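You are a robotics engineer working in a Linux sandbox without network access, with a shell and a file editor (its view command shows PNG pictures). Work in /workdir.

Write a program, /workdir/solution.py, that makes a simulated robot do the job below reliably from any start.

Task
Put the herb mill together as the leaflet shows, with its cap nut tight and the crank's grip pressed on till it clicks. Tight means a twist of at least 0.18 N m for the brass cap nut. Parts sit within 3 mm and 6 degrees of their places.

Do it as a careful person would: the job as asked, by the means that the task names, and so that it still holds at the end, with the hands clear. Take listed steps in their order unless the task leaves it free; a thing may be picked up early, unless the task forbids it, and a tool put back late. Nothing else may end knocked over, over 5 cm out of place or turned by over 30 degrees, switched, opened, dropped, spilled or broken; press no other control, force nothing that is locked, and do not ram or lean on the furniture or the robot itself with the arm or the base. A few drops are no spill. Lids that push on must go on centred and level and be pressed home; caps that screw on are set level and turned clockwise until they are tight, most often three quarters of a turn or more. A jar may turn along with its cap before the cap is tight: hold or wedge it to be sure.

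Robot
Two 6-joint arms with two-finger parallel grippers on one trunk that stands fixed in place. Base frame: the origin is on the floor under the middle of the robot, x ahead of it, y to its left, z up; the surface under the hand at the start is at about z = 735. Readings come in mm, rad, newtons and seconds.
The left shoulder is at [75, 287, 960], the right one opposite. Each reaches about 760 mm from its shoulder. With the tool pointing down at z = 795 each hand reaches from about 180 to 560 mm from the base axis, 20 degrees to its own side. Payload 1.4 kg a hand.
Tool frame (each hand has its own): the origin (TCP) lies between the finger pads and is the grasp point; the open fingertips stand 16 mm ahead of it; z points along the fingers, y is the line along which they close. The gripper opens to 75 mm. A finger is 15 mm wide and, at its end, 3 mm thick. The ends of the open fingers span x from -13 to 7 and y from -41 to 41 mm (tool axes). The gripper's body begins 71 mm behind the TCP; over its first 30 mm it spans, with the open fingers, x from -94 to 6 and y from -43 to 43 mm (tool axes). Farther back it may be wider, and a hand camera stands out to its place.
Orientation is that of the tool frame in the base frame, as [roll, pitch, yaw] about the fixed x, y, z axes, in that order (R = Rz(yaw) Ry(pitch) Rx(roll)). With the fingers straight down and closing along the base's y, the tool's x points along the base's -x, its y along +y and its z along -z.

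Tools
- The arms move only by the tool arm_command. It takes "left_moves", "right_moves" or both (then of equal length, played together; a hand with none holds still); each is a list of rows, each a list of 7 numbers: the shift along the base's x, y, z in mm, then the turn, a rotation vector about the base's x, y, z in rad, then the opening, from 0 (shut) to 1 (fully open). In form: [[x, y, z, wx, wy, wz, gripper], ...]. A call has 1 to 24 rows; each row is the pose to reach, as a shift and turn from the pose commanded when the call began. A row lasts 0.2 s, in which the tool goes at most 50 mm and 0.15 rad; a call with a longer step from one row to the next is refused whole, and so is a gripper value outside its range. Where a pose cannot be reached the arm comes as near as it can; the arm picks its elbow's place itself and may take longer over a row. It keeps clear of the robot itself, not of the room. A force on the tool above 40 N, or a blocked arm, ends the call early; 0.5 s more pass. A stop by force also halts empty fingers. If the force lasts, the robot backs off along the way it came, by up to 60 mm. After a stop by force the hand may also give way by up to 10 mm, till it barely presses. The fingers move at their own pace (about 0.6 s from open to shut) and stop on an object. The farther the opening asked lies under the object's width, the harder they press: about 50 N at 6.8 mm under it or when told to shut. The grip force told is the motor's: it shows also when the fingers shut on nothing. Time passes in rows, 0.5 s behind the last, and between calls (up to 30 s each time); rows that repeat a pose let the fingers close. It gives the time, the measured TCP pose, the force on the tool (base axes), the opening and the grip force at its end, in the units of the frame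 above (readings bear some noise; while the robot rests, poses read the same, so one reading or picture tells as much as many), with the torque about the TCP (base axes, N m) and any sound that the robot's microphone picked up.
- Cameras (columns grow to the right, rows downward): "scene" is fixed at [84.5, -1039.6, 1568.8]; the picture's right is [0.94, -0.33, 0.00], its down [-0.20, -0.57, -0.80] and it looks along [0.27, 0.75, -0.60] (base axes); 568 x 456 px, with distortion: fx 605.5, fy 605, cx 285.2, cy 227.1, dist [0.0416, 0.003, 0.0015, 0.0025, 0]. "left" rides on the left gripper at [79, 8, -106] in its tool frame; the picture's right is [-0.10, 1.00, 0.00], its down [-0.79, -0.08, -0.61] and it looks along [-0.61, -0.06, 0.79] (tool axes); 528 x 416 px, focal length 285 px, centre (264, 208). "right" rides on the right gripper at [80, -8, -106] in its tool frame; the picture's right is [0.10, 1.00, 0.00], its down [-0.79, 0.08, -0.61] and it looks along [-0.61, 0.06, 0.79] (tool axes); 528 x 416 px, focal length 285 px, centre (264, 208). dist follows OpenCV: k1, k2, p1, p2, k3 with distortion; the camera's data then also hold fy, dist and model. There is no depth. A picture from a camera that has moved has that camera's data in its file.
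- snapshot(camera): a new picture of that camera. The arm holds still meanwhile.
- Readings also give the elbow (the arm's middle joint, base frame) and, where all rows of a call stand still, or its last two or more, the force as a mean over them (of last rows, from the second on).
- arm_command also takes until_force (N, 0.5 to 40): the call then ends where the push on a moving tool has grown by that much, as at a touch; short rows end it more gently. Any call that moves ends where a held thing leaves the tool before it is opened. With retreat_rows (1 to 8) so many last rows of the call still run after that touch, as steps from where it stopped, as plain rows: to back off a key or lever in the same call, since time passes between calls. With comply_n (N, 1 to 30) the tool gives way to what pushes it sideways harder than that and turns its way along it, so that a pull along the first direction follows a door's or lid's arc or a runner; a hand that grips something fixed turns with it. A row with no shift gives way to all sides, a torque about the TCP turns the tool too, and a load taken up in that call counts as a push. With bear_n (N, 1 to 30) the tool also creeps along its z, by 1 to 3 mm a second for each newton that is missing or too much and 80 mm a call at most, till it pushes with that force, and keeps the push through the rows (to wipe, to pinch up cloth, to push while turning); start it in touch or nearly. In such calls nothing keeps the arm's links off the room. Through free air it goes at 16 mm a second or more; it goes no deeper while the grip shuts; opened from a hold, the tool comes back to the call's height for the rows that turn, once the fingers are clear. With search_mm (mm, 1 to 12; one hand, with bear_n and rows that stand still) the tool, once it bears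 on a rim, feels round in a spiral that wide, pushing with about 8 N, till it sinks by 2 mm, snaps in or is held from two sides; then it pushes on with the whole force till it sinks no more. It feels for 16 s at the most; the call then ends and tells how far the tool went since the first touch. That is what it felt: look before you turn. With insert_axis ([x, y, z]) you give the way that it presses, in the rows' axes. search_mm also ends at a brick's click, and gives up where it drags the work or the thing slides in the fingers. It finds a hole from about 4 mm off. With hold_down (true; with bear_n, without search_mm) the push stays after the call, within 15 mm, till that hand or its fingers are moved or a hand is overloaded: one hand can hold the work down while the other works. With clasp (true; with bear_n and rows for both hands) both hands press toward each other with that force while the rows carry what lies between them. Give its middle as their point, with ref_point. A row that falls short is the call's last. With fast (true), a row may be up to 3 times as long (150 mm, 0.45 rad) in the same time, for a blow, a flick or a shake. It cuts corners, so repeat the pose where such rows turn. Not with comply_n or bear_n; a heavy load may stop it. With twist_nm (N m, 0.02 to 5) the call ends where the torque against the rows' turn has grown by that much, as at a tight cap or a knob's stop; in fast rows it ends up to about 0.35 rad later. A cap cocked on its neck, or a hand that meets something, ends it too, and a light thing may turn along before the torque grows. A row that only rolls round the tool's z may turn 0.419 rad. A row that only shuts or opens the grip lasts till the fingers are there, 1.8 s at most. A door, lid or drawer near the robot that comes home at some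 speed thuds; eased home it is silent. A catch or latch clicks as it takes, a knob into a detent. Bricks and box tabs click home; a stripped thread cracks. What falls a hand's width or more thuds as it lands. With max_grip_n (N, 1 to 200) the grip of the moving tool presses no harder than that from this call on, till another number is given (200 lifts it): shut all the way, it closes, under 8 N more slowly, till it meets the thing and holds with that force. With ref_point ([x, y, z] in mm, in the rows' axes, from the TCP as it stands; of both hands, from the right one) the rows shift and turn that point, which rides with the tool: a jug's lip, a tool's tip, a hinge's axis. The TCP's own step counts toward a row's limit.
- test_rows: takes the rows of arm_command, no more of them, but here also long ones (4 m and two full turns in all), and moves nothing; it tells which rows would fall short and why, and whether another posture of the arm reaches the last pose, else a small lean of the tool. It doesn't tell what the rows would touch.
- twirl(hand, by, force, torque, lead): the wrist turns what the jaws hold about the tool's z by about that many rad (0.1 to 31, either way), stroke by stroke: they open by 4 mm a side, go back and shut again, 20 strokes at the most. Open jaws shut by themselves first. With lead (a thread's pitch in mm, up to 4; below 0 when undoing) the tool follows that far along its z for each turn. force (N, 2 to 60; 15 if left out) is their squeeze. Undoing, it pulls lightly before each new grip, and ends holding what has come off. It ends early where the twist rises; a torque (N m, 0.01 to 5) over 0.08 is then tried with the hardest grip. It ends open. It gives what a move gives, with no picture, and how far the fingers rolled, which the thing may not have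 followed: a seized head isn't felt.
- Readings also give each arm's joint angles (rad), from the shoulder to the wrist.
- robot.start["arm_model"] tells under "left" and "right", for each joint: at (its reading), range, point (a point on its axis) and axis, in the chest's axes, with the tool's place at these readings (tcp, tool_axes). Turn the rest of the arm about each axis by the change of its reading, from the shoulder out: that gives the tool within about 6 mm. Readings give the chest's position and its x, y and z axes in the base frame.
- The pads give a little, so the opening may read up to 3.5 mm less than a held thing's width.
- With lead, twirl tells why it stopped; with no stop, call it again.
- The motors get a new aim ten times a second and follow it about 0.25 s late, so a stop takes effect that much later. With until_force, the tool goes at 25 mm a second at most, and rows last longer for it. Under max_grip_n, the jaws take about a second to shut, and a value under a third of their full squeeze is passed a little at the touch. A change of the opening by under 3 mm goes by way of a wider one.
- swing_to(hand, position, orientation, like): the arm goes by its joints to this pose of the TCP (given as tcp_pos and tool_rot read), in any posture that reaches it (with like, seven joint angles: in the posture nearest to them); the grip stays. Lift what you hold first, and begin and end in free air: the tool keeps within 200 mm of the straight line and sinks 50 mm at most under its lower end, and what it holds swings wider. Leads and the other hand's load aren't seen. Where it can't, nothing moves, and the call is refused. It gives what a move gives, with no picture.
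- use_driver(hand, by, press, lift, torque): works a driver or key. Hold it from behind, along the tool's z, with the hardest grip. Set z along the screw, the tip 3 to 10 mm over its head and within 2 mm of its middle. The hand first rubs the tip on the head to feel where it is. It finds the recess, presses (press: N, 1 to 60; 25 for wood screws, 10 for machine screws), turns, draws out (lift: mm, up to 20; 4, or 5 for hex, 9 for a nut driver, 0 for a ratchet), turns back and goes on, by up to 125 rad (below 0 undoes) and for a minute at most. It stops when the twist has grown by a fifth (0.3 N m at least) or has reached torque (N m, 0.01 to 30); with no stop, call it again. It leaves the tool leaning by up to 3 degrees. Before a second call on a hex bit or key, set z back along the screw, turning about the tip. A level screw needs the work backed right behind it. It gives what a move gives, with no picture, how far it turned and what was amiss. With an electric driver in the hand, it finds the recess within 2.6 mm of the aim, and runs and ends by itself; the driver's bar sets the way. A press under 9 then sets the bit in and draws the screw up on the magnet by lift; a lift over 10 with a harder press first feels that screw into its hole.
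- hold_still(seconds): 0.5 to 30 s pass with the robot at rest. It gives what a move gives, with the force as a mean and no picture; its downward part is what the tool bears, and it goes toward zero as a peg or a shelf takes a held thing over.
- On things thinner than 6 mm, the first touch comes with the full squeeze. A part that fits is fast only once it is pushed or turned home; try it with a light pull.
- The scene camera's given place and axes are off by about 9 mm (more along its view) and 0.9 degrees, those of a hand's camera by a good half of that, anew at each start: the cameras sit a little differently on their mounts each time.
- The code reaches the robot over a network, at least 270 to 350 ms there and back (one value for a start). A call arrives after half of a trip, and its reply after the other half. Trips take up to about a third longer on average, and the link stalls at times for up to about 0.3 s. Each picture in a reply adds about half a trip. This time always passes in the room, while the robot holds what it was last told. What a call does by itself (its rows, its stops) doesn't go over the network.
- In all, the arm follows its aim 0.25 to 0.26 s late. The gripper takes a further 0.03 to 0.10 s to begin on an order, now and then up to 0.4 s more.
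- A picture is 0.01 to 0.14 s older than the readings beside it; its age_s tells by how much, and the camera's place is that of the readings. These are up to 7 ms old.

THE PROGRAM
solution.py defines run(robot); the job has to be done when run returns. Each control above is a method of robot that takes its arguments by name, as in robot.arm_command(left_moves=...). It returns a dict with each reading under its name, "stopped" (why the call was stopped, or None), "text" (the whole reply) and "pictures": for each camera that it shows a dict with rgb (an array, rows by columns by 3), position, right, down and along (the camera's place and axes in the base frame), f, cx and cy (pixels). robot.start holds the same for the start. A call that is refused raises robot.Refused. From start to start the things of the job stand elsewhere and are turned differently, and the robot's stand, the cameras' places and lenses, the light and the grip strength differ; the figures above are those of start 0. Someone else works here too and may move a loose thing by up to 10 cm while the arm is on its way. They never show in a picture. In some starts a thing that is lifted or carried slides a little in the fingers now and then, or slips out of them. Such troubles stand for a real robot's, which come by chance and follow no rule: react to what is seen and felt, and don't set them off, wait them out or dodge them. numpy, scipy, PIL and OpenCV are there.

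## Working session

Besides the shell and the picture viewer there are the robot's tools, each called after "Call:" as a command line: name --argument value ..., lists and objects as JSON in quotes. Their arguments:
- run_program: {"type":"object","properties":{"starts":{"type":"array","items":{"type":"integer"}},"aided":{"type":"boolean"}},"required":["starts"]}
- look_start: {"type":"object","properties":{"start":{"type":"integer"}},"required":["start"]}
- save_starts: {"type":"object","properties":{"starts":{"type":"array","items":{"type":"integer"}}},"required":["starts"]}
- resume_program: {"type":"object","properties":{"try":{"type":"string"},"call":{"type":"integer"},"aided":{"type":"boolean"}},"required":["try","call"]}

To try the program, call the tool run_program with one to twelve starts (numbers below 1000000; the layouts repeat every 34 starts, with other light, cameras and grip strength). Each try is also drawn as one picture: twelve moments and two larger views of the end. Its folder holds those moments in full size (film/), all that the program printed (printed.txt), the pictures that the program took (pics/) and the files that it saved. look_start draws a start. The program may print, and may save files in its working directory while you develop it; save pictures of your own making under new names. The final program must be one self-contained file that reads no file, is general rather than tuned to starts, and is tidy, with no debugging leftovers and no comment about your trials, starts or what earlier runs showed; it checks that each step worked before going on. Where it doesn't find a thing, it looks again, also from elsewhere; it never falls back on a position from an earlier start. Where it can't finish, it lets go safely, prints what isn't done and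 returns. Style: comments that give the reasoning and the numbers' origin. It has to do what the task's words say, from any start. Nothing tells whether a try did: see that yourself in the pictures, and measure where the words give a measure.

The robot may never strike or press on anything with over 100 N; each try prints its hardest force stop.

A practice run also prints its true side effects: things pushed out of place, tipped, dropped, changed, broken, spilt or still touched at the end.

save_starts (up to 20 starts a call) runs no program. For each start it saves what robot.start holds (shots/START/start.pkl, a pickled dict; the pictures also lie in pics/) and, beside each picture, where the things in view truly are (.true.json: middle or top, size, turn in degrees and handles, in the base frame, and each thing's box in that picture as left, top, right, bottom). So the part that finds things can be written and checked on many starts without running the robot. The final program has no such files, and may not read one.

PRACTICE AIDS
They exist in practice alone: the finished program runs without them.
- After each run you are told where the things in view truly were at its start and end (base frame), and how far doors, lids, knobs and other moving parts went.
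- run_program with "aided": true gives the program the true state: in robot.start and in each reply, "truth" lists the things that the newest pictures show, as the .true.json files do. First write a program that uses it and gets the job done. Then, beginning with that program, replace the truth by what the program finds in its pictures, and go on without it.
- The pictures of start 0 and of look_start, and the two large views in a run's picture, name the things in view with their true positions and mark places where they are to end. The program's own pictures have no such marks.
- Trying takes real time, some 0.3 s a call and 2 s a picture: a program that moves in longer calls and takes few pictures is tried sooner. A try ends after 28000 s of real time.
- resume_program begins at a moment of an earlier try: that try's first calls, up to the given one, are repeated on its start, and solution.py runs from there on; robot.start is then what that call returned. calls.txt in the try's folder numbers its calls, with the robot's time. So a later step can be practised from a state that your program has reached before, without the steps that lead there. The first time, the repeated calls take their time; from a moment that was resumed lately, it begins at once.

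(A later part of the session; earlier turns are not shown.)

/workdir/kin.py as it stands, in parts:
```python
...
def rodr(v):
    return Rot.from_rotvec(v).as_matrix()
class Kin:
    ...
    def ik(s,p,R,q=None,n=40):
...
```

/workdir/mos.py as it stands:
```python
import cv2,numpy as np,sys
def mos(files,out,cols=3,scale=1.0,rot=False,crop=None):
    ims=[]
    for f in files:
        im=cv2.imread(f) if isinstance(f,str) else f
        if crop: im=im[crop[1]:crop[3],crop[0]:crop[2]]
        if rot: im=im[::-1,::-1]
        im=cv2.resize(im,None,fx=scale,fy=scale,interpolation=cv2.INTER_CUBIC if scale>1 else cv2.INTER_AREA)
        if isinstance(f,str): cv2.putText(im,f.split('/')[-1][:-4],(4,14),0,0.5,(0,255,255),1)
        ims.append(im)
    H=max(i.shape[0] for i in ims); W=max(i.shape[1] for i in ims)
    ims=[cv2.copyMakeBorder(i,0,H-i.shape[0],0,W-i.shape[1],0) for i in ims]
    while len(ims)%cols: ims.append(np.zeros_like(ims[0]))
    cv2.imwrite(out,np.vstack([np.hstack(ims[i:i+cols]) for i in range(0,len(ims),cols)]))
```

View /workdir/v/a.png

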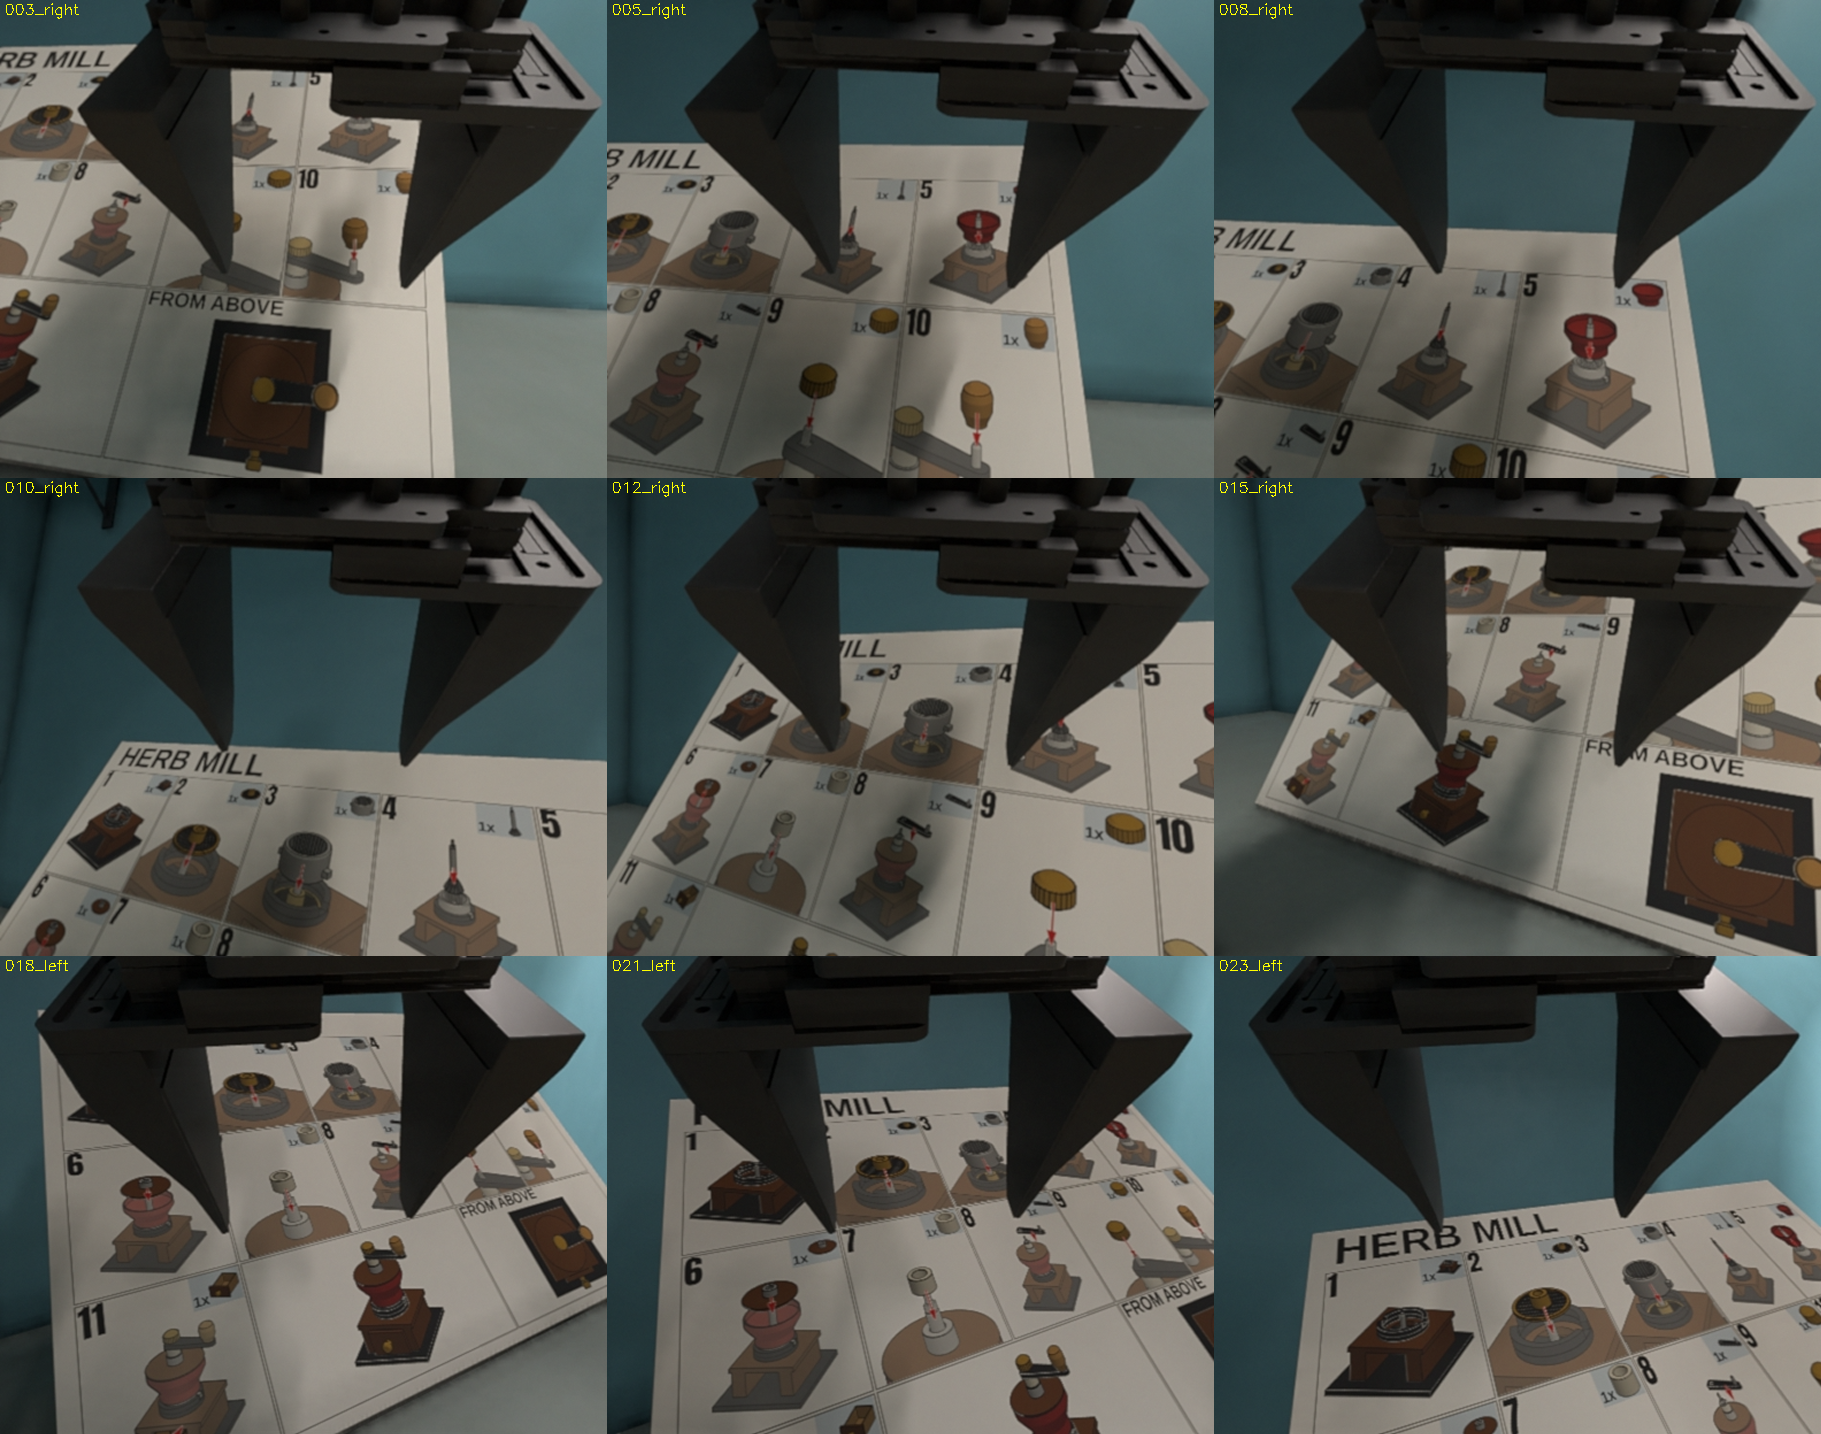

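```bash
cd /workdir; { sed '/^if __name__/,$d' kin.py; cat <<'E'
R0=np.diag([-1.,1,-1])
def rpy(R): return [float(v) for v in Rot.from_matrix(R).as_euler('xyz')]
def Ry(a): return Rot.from_euler('y',a,degrees=True).as_matrix()
def Rz(a): return Rot.from_euler('z',a,degrees=True).as_matrix()
def rv(R): return Rot.from_matrix(R).as_rotvec()
CAM={'left':np.array([79,8,-106.]),'right':np.array([80,-8,-106.])}
BASE={'left':np.array([60,300.]),'right':np.array([60,-300.])}
class Bot:
    def __init__(s,robot):
        s.r=robot; d=robot.start; s.last=d; s.log=[]
        s.K={h:Kin(d['arm_model'][h],np.array(d['chest position']),d['chest axes']) for h in CAM}
        s.cmd={h:s.pose(h) for h in CAM}; s.g={h:1.0 for h in CAM}
        s.log.append(('start',{},d))
    def pose(s,h): return np.array(s.last[h+'_tcp_pos']),Rot.from_euler('xyz',s.last[h+'_tool_rot']).as_matrix()
    def call(s,name,**k):
        r=getattr(s.r,name)(**k)
        if 't' in r: s.last=r
        s.log.append((name,k,r)); return r
    def swing(s,h,p,R):
        r=s.call('swing_to',hand=h,position=[float(x) for x in p],orientation=rpy(R)); s.cmd[h]=(np.array(p,float),R); return r
    def go(s,h,p,R=None,g=None,step=35,rstep=0.12,hold=0,**k):
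        p0,Rc=s.cmd[h]; p=np.array(p,float)
        if R is None: R=Rc
        if g is not None: s.g[h]=g
        w=rv(R@Rc.T); n=int(max(1,np.ceil(max(np.linalg.norm(p-p0)/step,np.linalg.norm(w)/rstep))))
        if n+hold>24:
            s.go(h,(p+p0)/2,rodr(w/2)@Rc,None,step,rstep); return s.go(h,p,R,None,step,rstep,hold,**k)
        rows=[[float(v) for v in np.r_[(p-p0)*i/n,w*i/n,s.g[h]]] for i in list(range(1,n+1))+[n]*hold]
        r=s.call('arm_command',**{h+'_moves':rows},**k); s.cmd[h]=(p,R)
        if r['stopped'] or 'short' in r['text']: print('!!',r['stopped'],r['text'].split('\nt:')[0][:300])
        return r
    def snap(s,h,tag=''):
        r=s.call('snapshot',camera=h); s.log[-1][1]['tag']=tag; return r
    def ok(s,h,p,R):
        az=np.arctan2(*(p[:2]-BASE[h])[::-1])
        q,e=s.K[h].ik(p,R,q=[az if h=='right' else -az,0.5,1.5,1,1.57,0])
        return e<0.5
    def save(s): pickle.dump(s.log,open('log.pkl','wb'))
E
} > lib0.py
{ cat lib0.py; cat <<'E'
def run(robot):
    B=Bot(robot); T={t['name']:t for t in robot.start['truth']}
    B.swing('left',[280,350,1000],R0); B.swing('right',[280,-350,1000],R0)
    B.snap('scene')
    T.update({t['name']:t for t in B.last['truth']})
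    for n,t in T.items():
        if n in('mill work board','mill leaflet','door lever'): continue
        c=np.array(t['centre']); top=t['foot_top_z'][1]
        h='left' if c[1]>0 else 'right'
        az=np.degrees(np.arctan2(*(c[:2]-BASE[h])[::-1]))
        views=[(0,0,5),(0,25,12),(0,50,12)]
        if n in('mill body','catch box'): views+=[(-50,25,12),(50,25,12),(-50,50,12),(50,50,12)]
        for dy,pit,off in views:
            R=Rz(az+dy)@Ry(-pit)@R0
            d=R@np.array([-np.sin(np.radians(off)),0,np.cos(np.radians(off))])
            for dist in range(80,300,5):
                cam=c-d*dist; p=cam-R@CAM[h]
                if (p+16*R[:,2])[2]>max(top+22,800) and cam[2]>max(top+35,850) : break
            if cam[0]<190 and cam[2]<980 or not B.ok(h,p,R): print('skip',n,dy,pit); continue
            hi=p.copy(); hi[2]=max(p[2],900)
            B.go(h,hi,R); B.go(h,p,R,hold=2); B.snap(h,f'{n} {dy} {pit}'); B.go(h,hi,R)
            print(n,dy,pit,dist)
        B.go(h,[280,350 if h=='left' else -350,960],R0)
    B.save()
E
} > solution.py
```

```text
(no output)
```

Call:
run_program --starts '[7,1]' --aided true

```text
start 7: the program ran to its end; ended at 214 s after 138 calls; force stops 0; side effects: none; picture: runs/005_start7/film.png
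truly, at the start (base frame, mm): mill body middle [470.0, -112.0, 786.0], turned -151.0 degrees; brass screen middle [430.0, 285.0, 751.0], turned -169.0 degrees; ring burr middle [253.0, 243.0, 759.0], turned -24.0 degrees; cone burr middle [511.0, 163.0, 799.0], turned 139.0 degrees; red hopper middle [387.0, 82.0, 769.0], turned -92.0 degrees; hopper lid middle [394.0, -279.0, 756.0], turned -77.0 degrees; white spacer middle [345.0, 2.0, 751.0], turned -89.0 degrees; crank middle [282.0, -456.0, 757.0], turned -51.0 degrees; catch box middle [222.0, -209.0, 763.0], turned -166.0 degrees; brass cap nut middle [397.0, -447.0, 754.0], turned -153.0 degrees; crank grip middle [276.0, -360.0, 762.0], turned 98.0 degrees; mill work board middle [362.0, -93.0, 745.0], turned -90.0 degrees; mill leaflet middle [734.0, -96.0, 868.0], turned -106.0 degrees
truly, at the end (base frame, mm): mill body middle [470.0, -112.0, 786.0], turned -151.0 degrees; brass screen middle [430.0, 285.0, 751.0], turned -169.0 degrees; ring burr middle [253.0, 243.0, 759.0], turned -24.0 degrees; cone burr middle [511.0, 163.0, 799.0], turned 139.0 degrees; red hopper middle [387.0, 82.0, 769.0], turned -92.0 degrees; hopper lid middle [394.0, -279.0, 756.0], turned -77.0 degrees; white spacer middle [345.0, 2.0, 751.0], turned -89.0 degrees; crank middle [282.0, -456.0, 757.0], turned -51.0 degrees; catch box middle [222.0, -209.0, 763.0], turned -166.0 degrees; brass cap nut middle [397.0, -447.0, 754.0], turned -153.0 degrees; crank grip middle [276.0, -360.0, 762.0], turned 98.0 degrees; mill work board middle [362.0, -93.0, 745.0], turned -90.0 degrees
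skip mill body 0 0
mill body 0 25 180
mill body 0 50 175
mill body -50 25 180
mill body 50 25 180
mill body -50 50 175
mill body 50 50 175
brass screen 0 0 175
brass screen 0 25 160
brass screen 0 50 215
ring burr 0 0 165
skip ring burr 0 25
skip ring burr 0 50
skip cone burr 0 0
cone burr 0 25 195
cone burr 0 50 205
red hopper 0 0 175
red hopper 0 25 160
red hopper 0 50 175
hopper lid 0 0 170
hopper lid 0 25 155
hopper lid 0 50 205
!! None t: 128.9
left_tcp_pos: [377.8, -26.3, 906.4]
left_tool_rot: [-3.136, 0.016, 2.391]
left_force: [0.1, 0.7, 0.8]
left_moment: [0.02, 0.02, 0.06]
left_opening: 75.0
left_gripper_force: 0.1
left_joint angles: [0.792, 1.056, 0.0, 0.525, 1.545, 1.566, 0.042]
left_elbow: [235.0, 122.1, 1090.1]
left hand ou
white spacer 0 0 175
white spacer 0 25 160
white spacer 0 50 215
crank 0 0 170
crank 0 25 150
skip crank 0 50
catch box 0 0 165
skip catch box 0 25
skip catch box 0 50
skip catch box -50 25
!! None t: 170.6
left_tcp_pos: [274.6, 371.6, 961.0]
left_tool_rot: [-3.135, 0.01, -3.091]
left_force: [-0.2, -1.2, -1.6]
left_moment: [-0.01, -0.08, 0.03]
left_opening: 75.0
left_gripper_force: 0.0
left_joint angles: [-0.284, -0.017, 0.0, 1.916, 1.234, 1.562, -0.232]
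left_elbow: [74.1, 304.1, 1225.9]
right
catch box 50 25 150
skip catch box -50 50
!! None t: 175.6
left_tcp_pos: [274.7, 371.7, 961.1]
left_tool_rot: [-3.135, 0.01, -3.091]
left_force: [-1.8, -1.2, -1.0]
left_moment: [-0.03, -0.06, 0.02]
left_opening: 75.0
left_gripper_force: 0.1
left_joint angles: [-0.284, -0.017, 0.0, 1.915, 1.234, 1.562, -0.232]
left_elbow: [74.1, 304.1, 1225.9]
right
catch box 50 50 190
brass cap nut 0 0 170
brass cap nut 0 25 155
brass cap nut 0 50 205
crank grip 0 0 165
crank grip 0 25 145
skip crank grip 0 50

start 1: the program ran to its end; ended at 193 s after 122 calls; force stops 0; side effects: none; picture: runs/005_start1/film.png
truly, at the start (base frame, mm): mill body middle [417.0, -62.0, 786.0], turned -90.0 degrees; brass screen middle [368.0, 291.0, 751.0], turned 164.0 degrees; ring burr middle [507.0, 258.0, 759.0], turned -79.0 degrees; cone burr middle [255.0, 193.0, 799.0], turned 154.0 degrees; red hopper middle [525.0, 115.0, 766.0], turned 107.0 degrees; hopper lid middle [504.0, -218.0, 756.0], turned 119.0 degrees; white spacer middle [220.0, 109.0, 751.0], turned 142.0 degrees; crank middle [248.0, -399.0, 757.0], turned 11.0 degrees; catch box middle [465.0, -360.0, 763.0], turned -68.0 degrees; brass cap nut middle [554.0, -44.0, 745.0], turned -3.0 degrees; crank grip middle [220.0, -132.0, 762.0], turned -159.0 degrees; mill work board middle [357.0, -62.0, 745.0], turned -90.0 degrees
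truly, at the end (base frame, mm): mill body middle [417.0, -62.0, 786.0], turned -90.0 degrees; brass screen middle [368.0, 291.0, 751.0], turned 164.0 degrees; ring burr middle [507.0, 258.0, 759.0], turned -79.0 degrees; cone burr middle [255.0, 193.0, 799.0], turned 154.0 degrees; red hopper middle [525.0, 115.0, 766.0], turned 107.0 degrees; hopper lid middle [504.0, -218.0, 756.0], turned 119.0 degrees; white spacer middle [220.0, 109.0, 751.0], turned 142.0 degrees; crank middle [248.0, -399.0, 757.0], turned 11.0 degrees; catch box middle [465.0, -360.0, 763.0], turned -68.0 degrees; brass cap nut middle [554.0, -44.0, 745.0], turned -3.0 degrees; crank grip middle [220.0, -132.0, 762.0], turned -159.0 degrees; mill work board middle [357.0, -62.0, 745.0], turned -90.0 degrees
truly, parts that move: door lever turns from 0 (shut) to 40 (open) degrees: -0 at the start, -0 to -0 on the way, -0 at the end
skip mill body 0 0
mill body 0 25 180
mill body 0 50 175
mill body -50 25 180
mill body 50 25 180
mill body -50 50 175
mill body 50 50 175
brass screen 0 0 175
brass screen 0 25 160
skip brass screen 0 50
skip ring burr 0 0
ring burr 0 25 150
ring burr 0 50 195
cone burr 0 0 205
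skip cone burr 0 25
skip cone burr 0 50
skip red hopper 0 0
red hopper 0 25 175
red hopper 0 50 180
skip hopper lid 0 0
hopper lid 0 25 155
hopper lid 0 50 205
white spacer 0 0 175
skip white spacer 0 25
skip white spacer 0 50
crank 0 0 170
skip crank 0 25
skip crank 0 50
!! None t: 124.2
left_tcp_pos: [278.8, 351.6, 958.4]
left_tool_rot: [3.137, 0.005, -3.138]
left_force: [-2.5, -0.4, -1.6]
left_moment: [0.06, -0.03, 0.01]
left_opening: 74.9
left_gripper_force: 0.0
left_joint angles: [-0.192, -0.017, 0.0, 1.929, 1.225, 1.574, -0.188]
left_elbow: [77.8, 301.2, 1223.3]
right_
catch box 0 0 165
catch box 0 25 150
catch box 0 50 190
catch box -50 25 150
catch box 50 25 150
catch box -50 50 190
catch box 50 50 190
skip brass cap nut 0 0
brass cap nut 0 25 165
brass cap nut 0 50 225
crank grip 0 0 165
skip crank grip 0 25
skip crank grip 0 50
```

```bash
cd /workdir; ls runs; ls runs/*start7 | head -20
```

```text
003_start26
004_start26
005_start1
005_start7
calls.txt
film
film.png
log.pkl
pics
printed.txt
solution.py
```

```bash
cd /workdir; cat > dv.py <<'E'
import pickle,numpy as np,cv2,glob
from mos import mos
np.set_printoptions(precision=2,suppress=True,linewidth=200)
def load(d): return pickle.load(open(glob.glob(d)[0]+'/log.pkl','rb'))
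def snaps(L):
    out=[]
    for i,(n,k,r) in enumerate(L):
        if n=='snapshot':
            p=r['pictures'][k['camera']]; out.append(dict(tag=k.get('tag',''),cam=k['camera'],pic=p,r=r,i=i))
    return out
def proj(p,X):
    X=np.asarray(X,float)-p['position']; z=X@p['along']
    return np.stack([p['cx']+p['f']*(X@p['right'])/z,p['cy']+p['f']*(X@p['down'])/z],-1)
def crop(s,c,half,out,gamma=0.7):
    im=s['pic']['rgb'][:,:,::-1]
    k=out/(2*half)
    M=np.array([[-k,0,out/2+k*c[0]],[0,-k,out/2+k*c[1]]])
    im=cv2.warpAffine(np.ascontiguousarray(im),M,(out,out),flags=cv2.INTER_CUBIC)
    im=(255*(im/255.)**gamma).astype(np.uint8)
    cv2.putText(im,f"{s['i']} {s['tag']}",(4,14),0,0.5,(0,255,255),1)
    return im
E
python3 -c "
from dv import *
L=load('runs/005_start7'); S=snaps(L)
for n,k,r in L:
    if 'short' in r['text']: print(r['text'].split('\n')[-4:], [k for k in r if 'short' in k or 'reach' in k]); break
S1=snaps(load('runs/005_start1'))
ims=[crop(s,(264,150),150,560) for s in S1+S if s['tag'].startswith('mill')]
mos(ims[:9],'v/a.png',3)
"
```

```text
['right_elbow: [73.6, -305.0, 1224.6]', "left joints allow a turn about the tool's z of: [2.094, -2.094]", 'chest position: [0.2, -0.1, 959.9]', 'chest axes: [[1.0, 0.0, 0.0], [0.0, 1.0, 0.0], [0.0, 0.0, 1.0]]'] ['left hand out of reach, approached as far as the arm can']
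```

View /workdir/v/a.png

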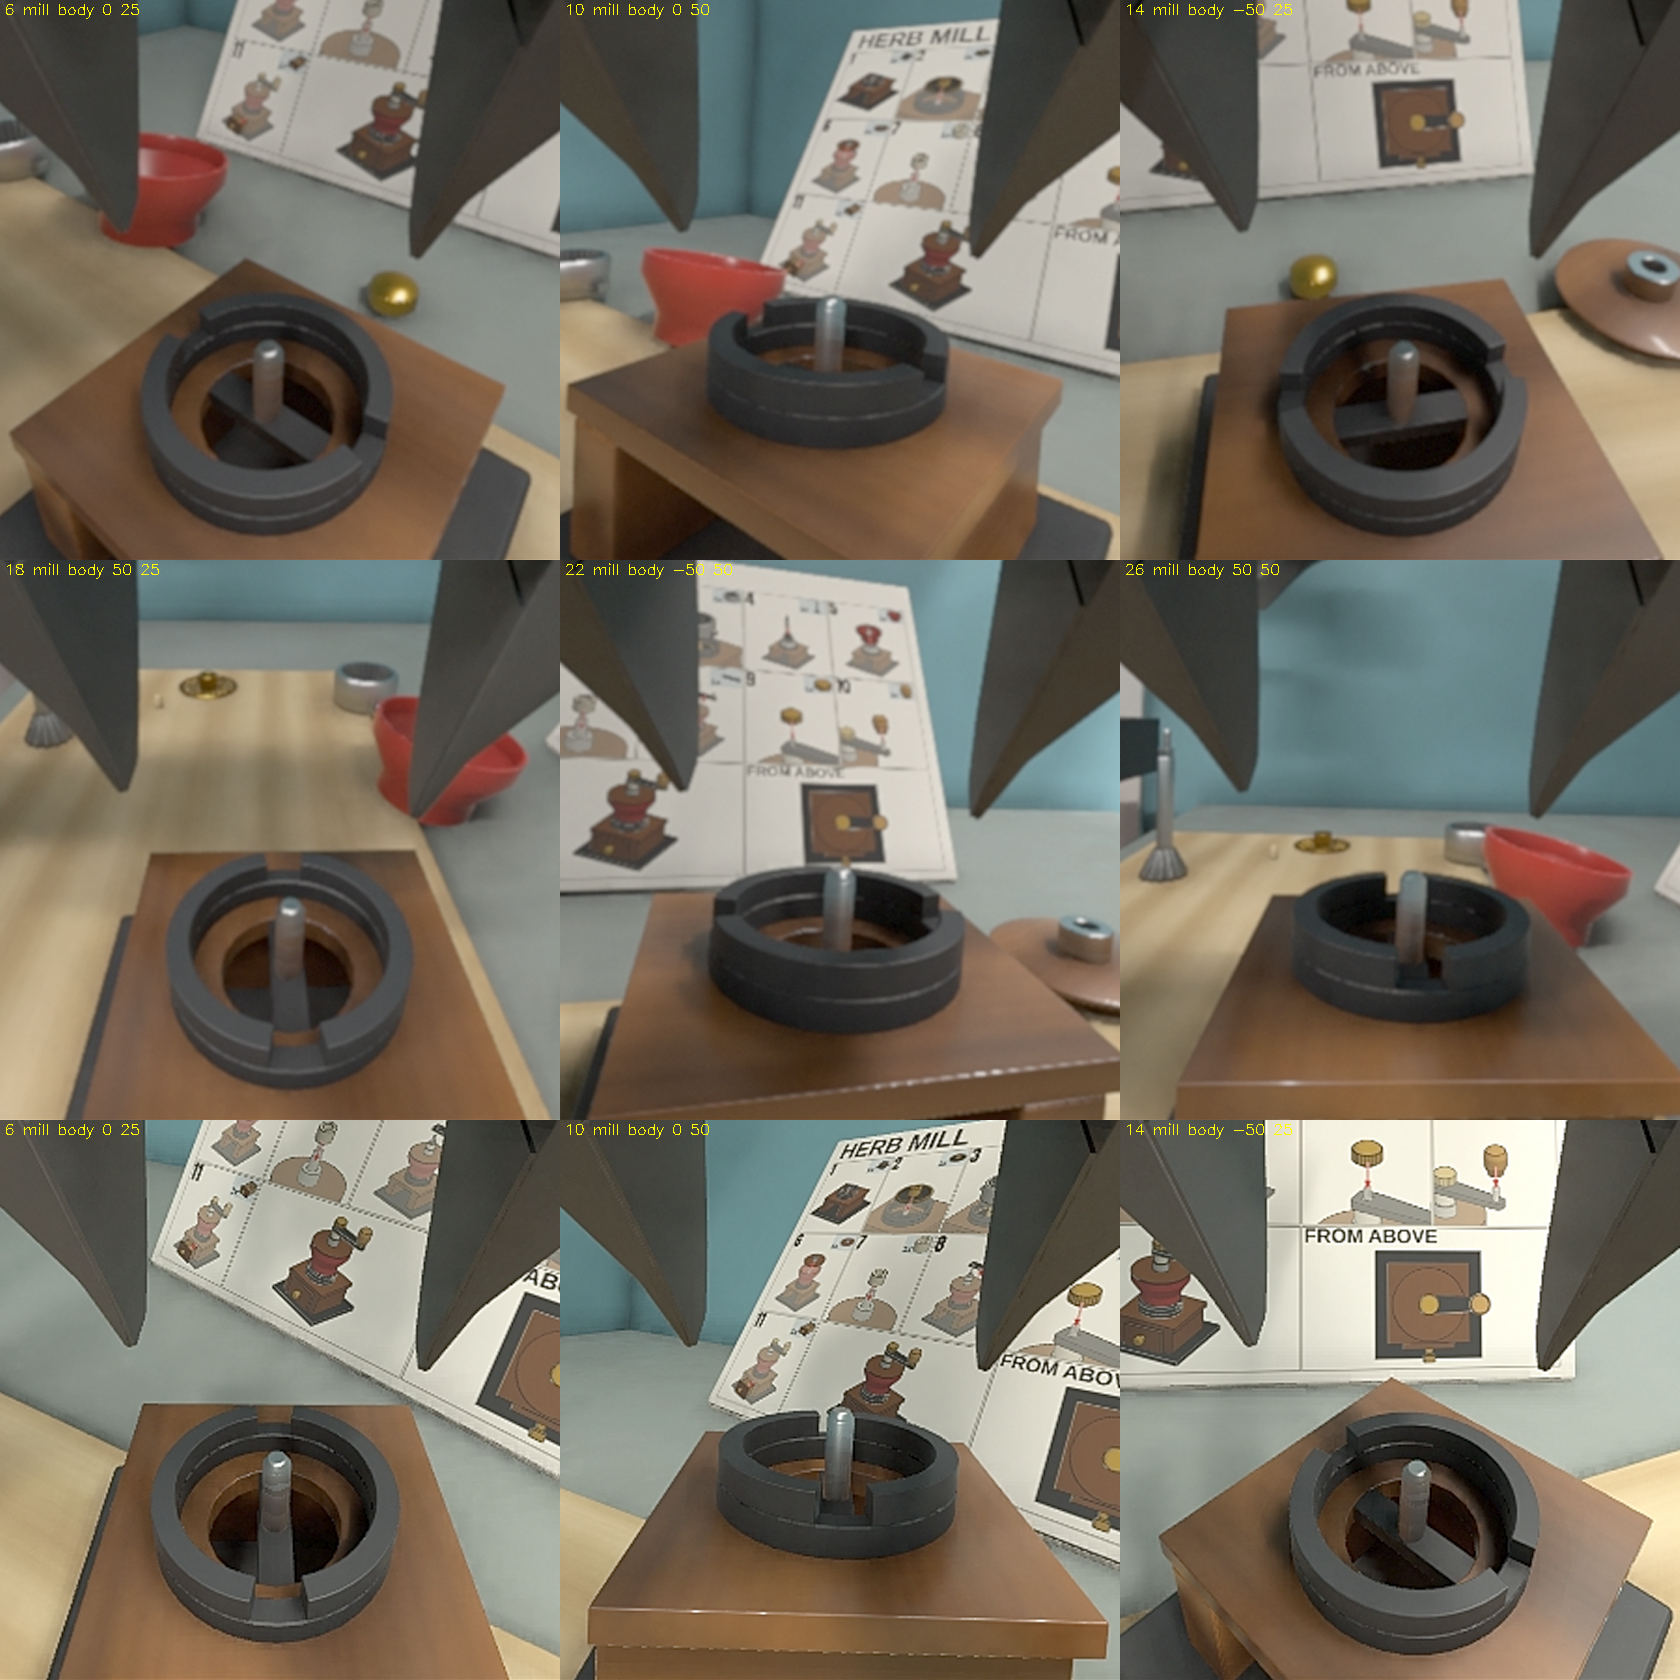

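```bash
cd /workdir; python3 -c "
from dv import *
S=snaps(load('runs/005_start7'))
S1=snaps(load('runs/005_start1'))
def sel(S,*n): return [s for s in S if s['tag'].startswith(n)]
ims=[crop(s,(260,85),75,400) for s in sel(S,'brass','ring','white','crank g')+sel(S1,'ring','brass cap')]
mos(ims,'v/a.png',4)
ims=[crop(s,(260,105),115,440) for s in sel(S,'cone','red','hopper','crank 0')+sel(S1,'cone','catch')[:6]]
mos(ims,'v/b.png',4)
"
```

```text
(no output)
```

View /workdir/v/a.png

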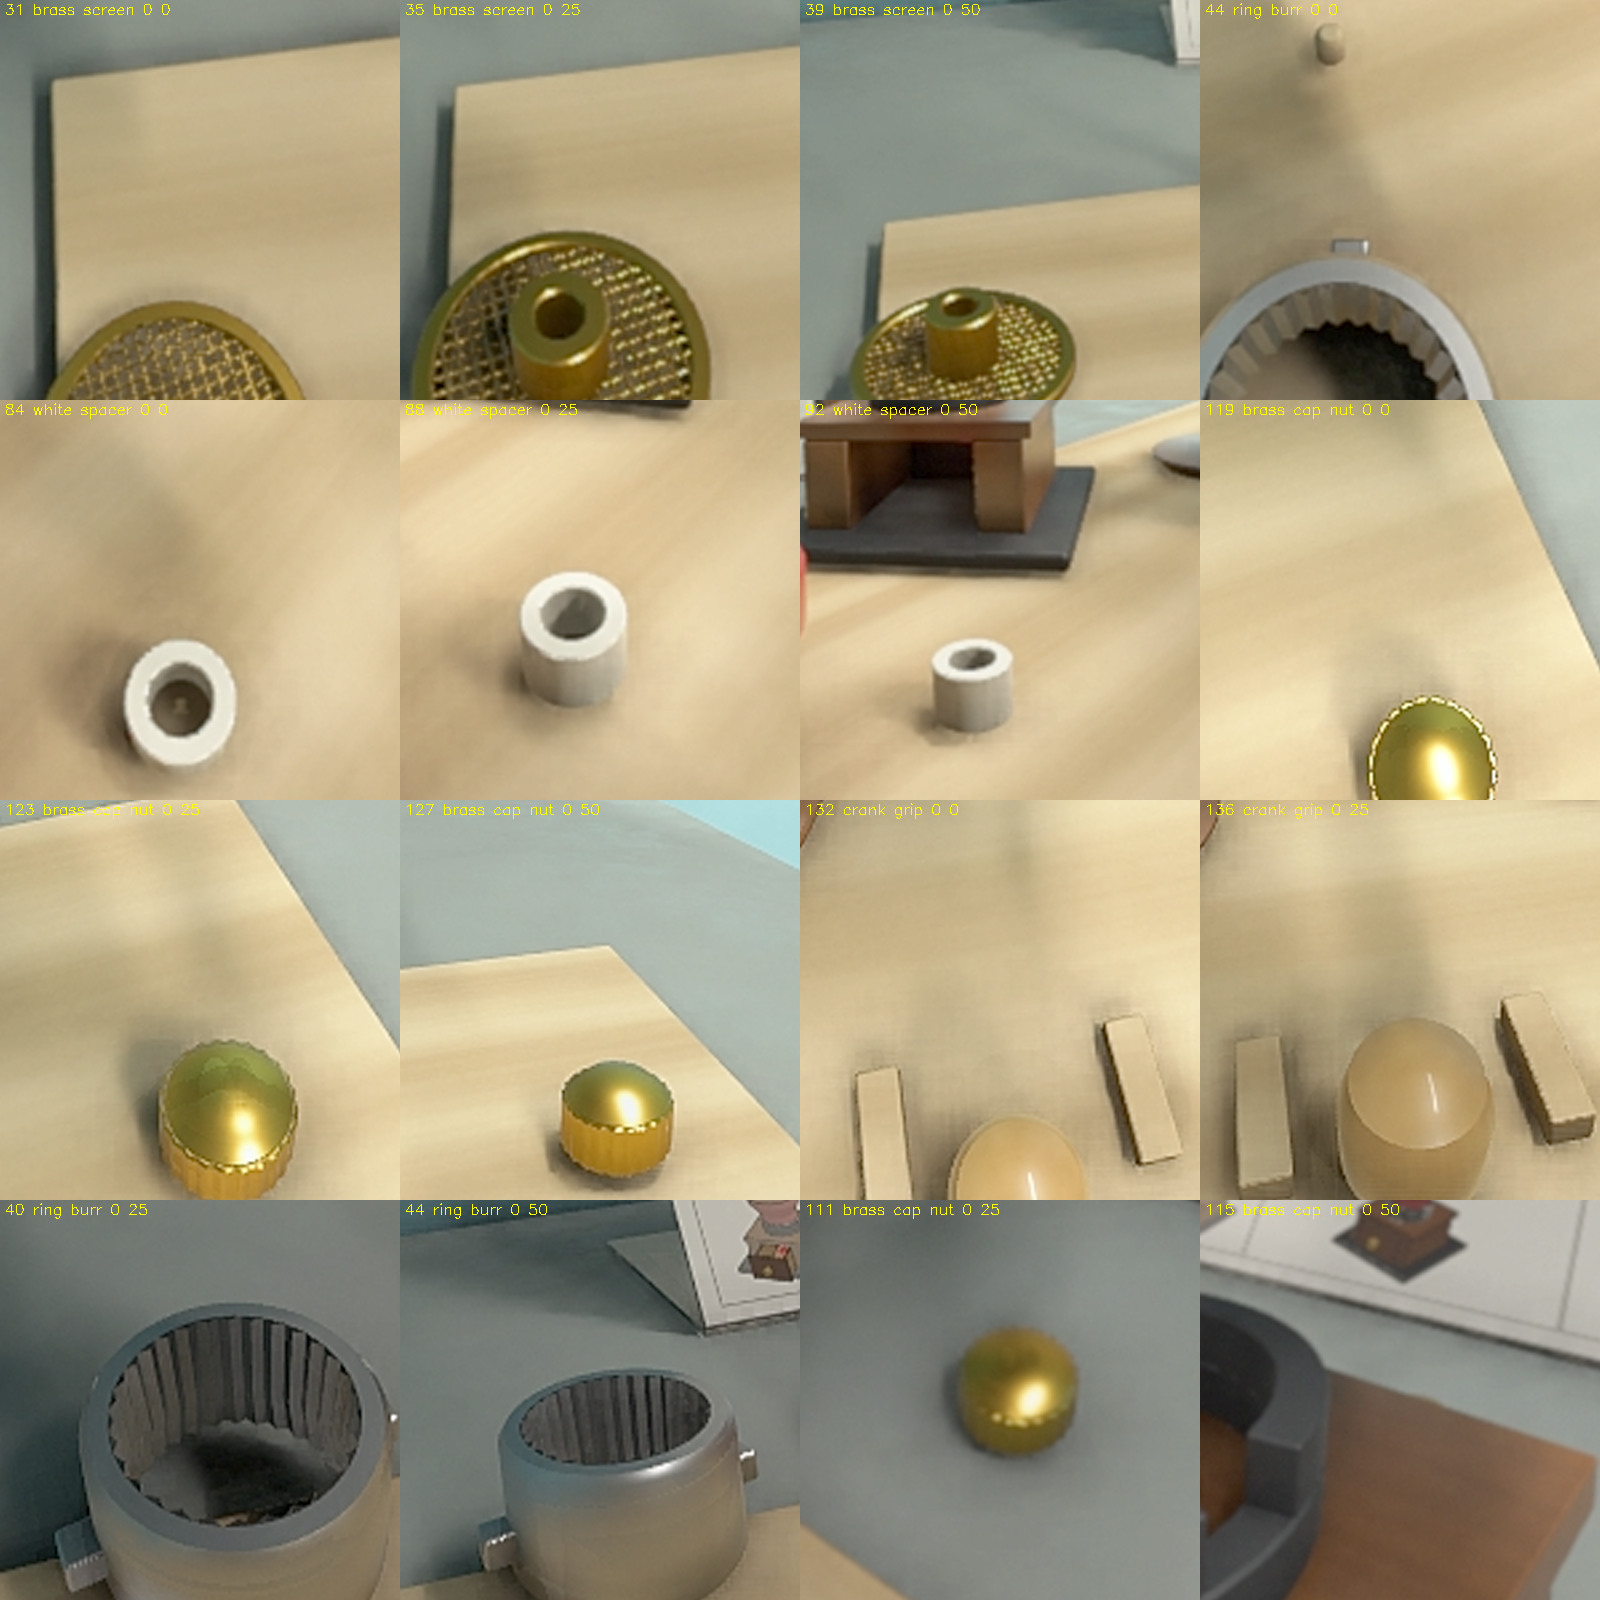

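View /workdir/v/b.png

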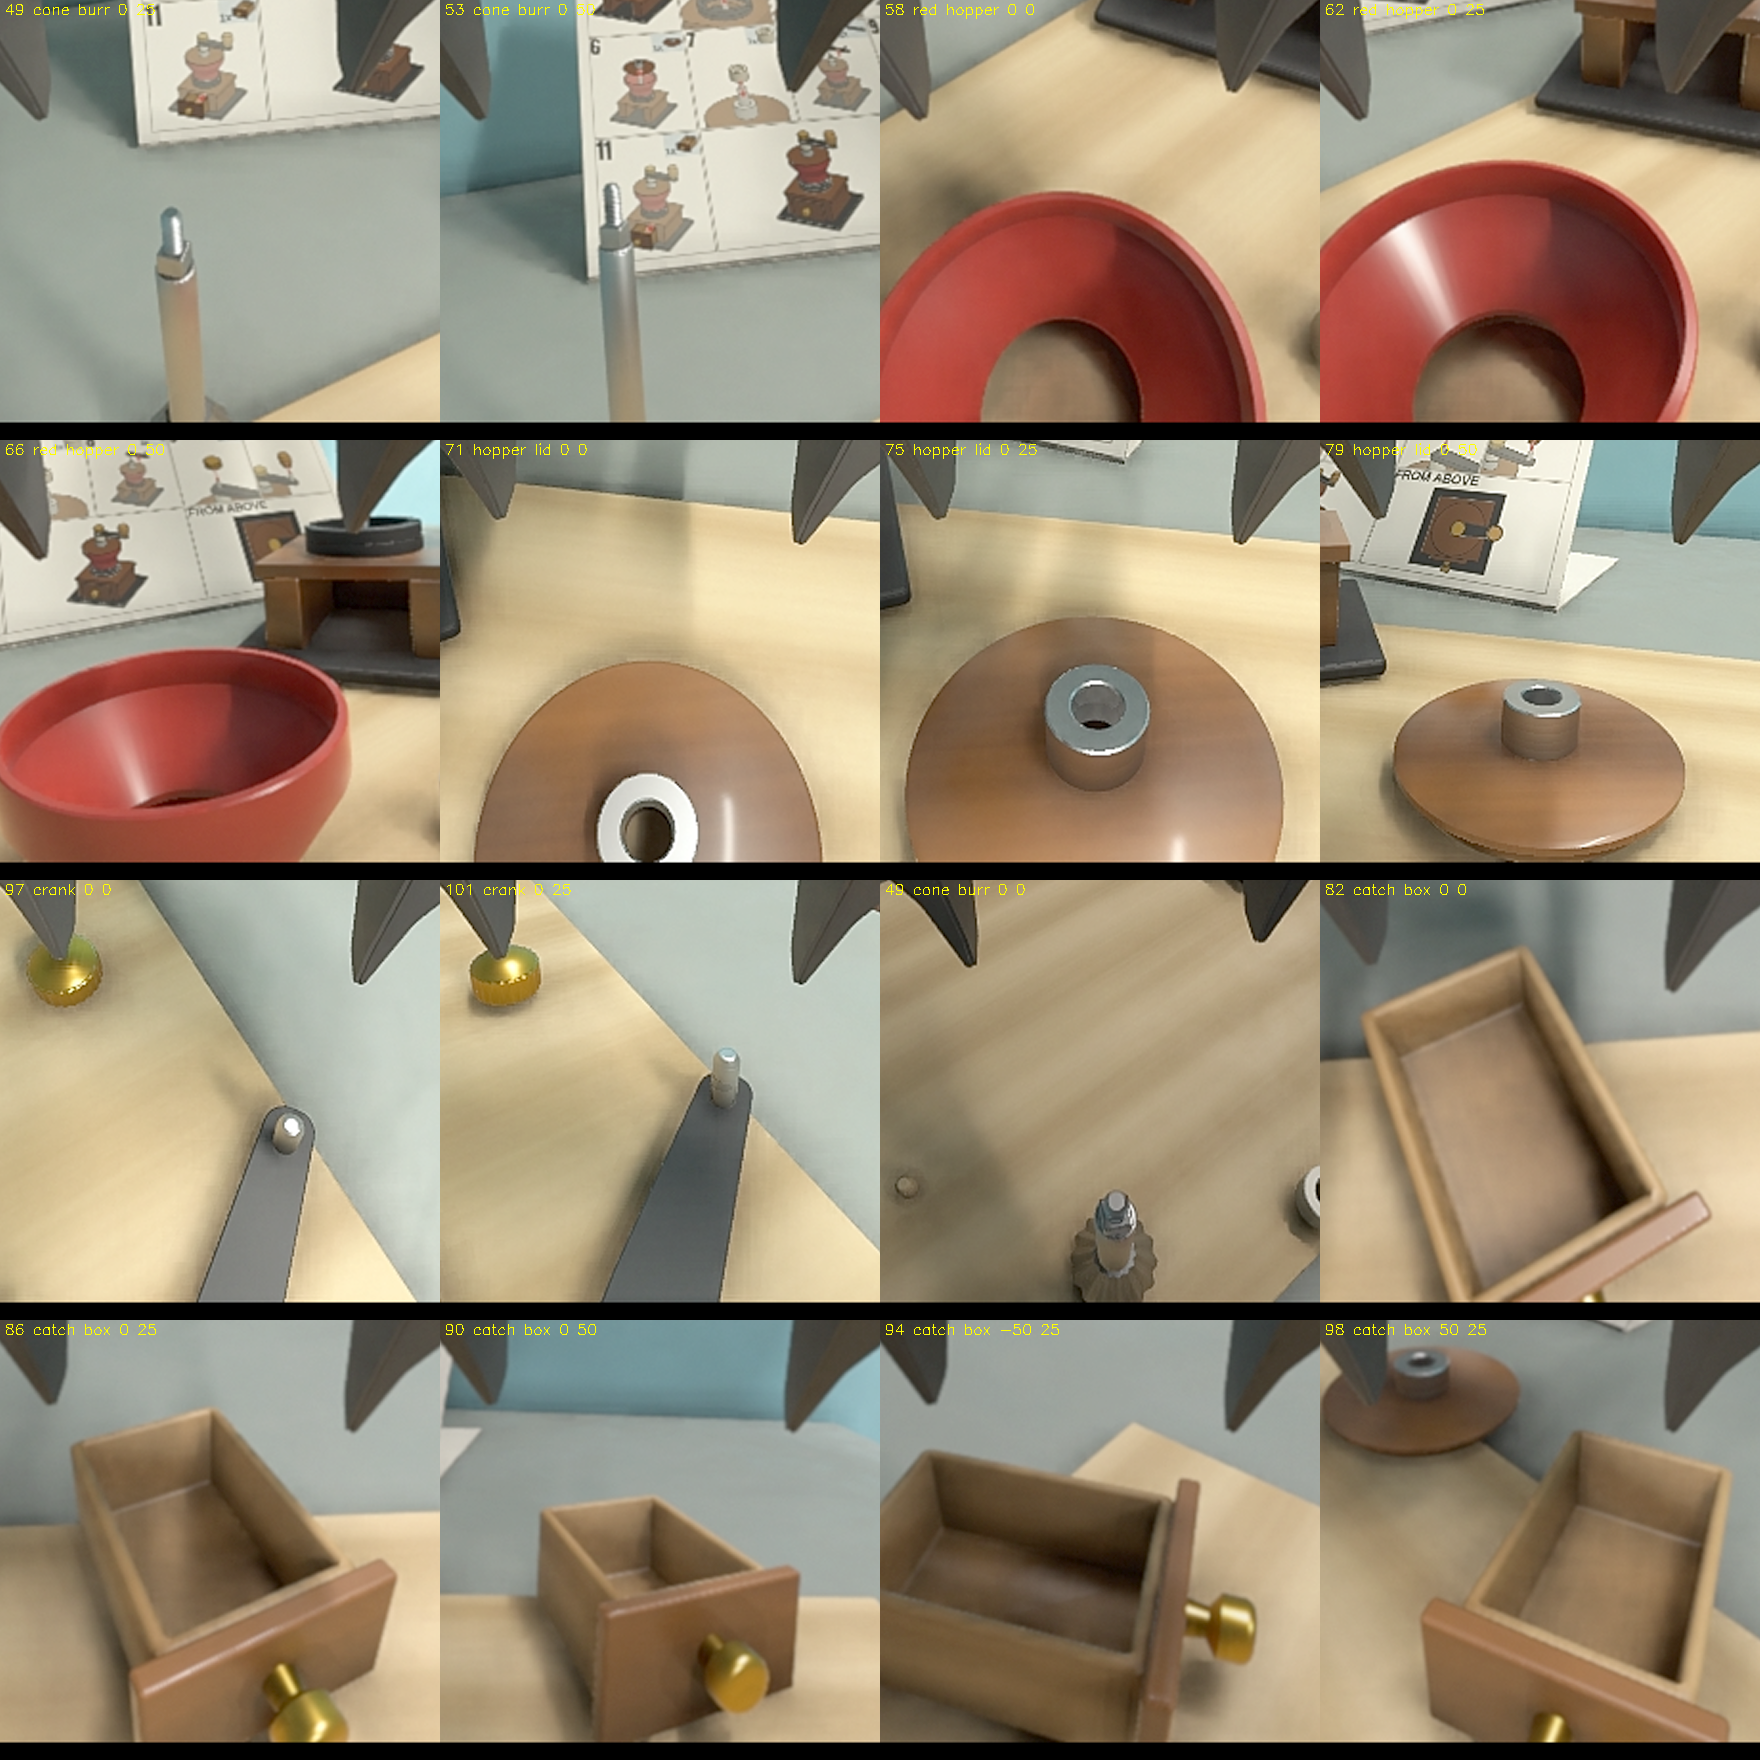

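```bash
cd /workdir; sed -i "s/if r\['stopped'\] or 'short' in r\['text'\]: print.*/odd=[f'{a}: {b}' for a,b in r.items() if 'reach' in a or 'short' in a or 'sound' in a or 'heard' in a]\n        if r['stopped'] or odd: print('!!',r['stopped'],odd)/" lib0.py; grep -n "odd" lib0.py
{ cat lib0.py; cat <<'E'
def Rx(a): return Rot.from_euler('x',a,degrees=True).as_matrix()
def run(robot):
    B=Bot(robot); T={t['name']:t for t in robot.start['truth']}
    rng=np.random.default_rng(1)
    B.swing('left',[250,400,1000],R0); B.swing('right',[250,-400,1000],R0)
    B.snap('scene')
    T.update({t['name']:t for t in B.last['truth']})
    c=np.array(T['mill body']['centre'])
    for h in ('left','right'):
        n=0
        while n<24:
            az=np.degrees(np.arctan2(*(c[:2]-BASE[h])[::-1]))
            R=Rz(az+rng.uniform(-70,70))@Ry(-rng.uniform(-5,45))@Rx(rng.uniform(-12,12))@R0
            off=np.radians(rng.uniform(15,24)); d=R@np.array([-np.sin(off),rng.uniform(-.3,.3),np.cos(off)])
            cam=c-d*rng.uniform(220,340); p=cam-R@CAM[h]
            if p[2]<890 or cam[2]<900 or cam[0]<190 and cam[2]<990 or not B.ok(h,p,R): continue
            try: B.swing(h,p,R)
            except robot.Refused: continue
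            B.go(h,p,R,hold=1); B.snap(h,'cal'); n+=1
        B.swing(h,[250,400 if h=='left' else -400,1000],R0)
    for n,t in T.items():
        if n in('mill work board','mill leaflet','door lever','mill body'): continue
        c=np.array(t['centre']); top=t['foot_top_z'][1]
        h='left' if c[1]>0 else 'right'
        az=np.degrees(np.arctan2(*(c[:2]-BASE[h])[::-1]))
        for dy,pit,off in [(0,0,19),(-50,20,20),(50,35,20),(0,48,20)]:
            R=Rz(az+dy)@Ry(-pit)@R0
            d=R@np.array([-np.sin(np.radians(off)),0,np.cos(np.radians(off))])
            for dist in range(80 if max(t['size'])<75 else 190,300,5):
                cam=c-d*dist; p=cam-R@CAM[h]
                if (p+16*R[:,2])[2]>max(top+18,780) and cam[2]>max(top+35,835) : break
            if cam[0]<190 and cam[2]<980 or not B.ok(h,p,R): continue
            hi=p.copy(); hi[2]=max(p[2],900)
            B.go(h,hi,R); B.go(h,p,R,hold=2); B.snap(h,f'{n} {dy} {pit}'); B.go(h,hi,R)
        B.swing(h,[250,400 if h=='left' else -400,1000],R0)
    for h in ('left','right'):
        B.swing(h,[400,300 if h=='left' else -300,900],R0)
        for g in (0.75,0.5,0.25,0,1):
            B.go(h,B.cmd[h][0],g=g,hold=3); B.snap(h,f'grip {g}')
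    B.snap('scene')
    B.save()
E
} > solution.py
```

```text
59:        odd=[f'{a}: {b}' for a,b in r.items() if 'reach' in a or 'short' in a or 'sound' in a or 'heard' in a]
60:        if r['stopped'] or odd: print('!!',r['stopped'],odd)
```

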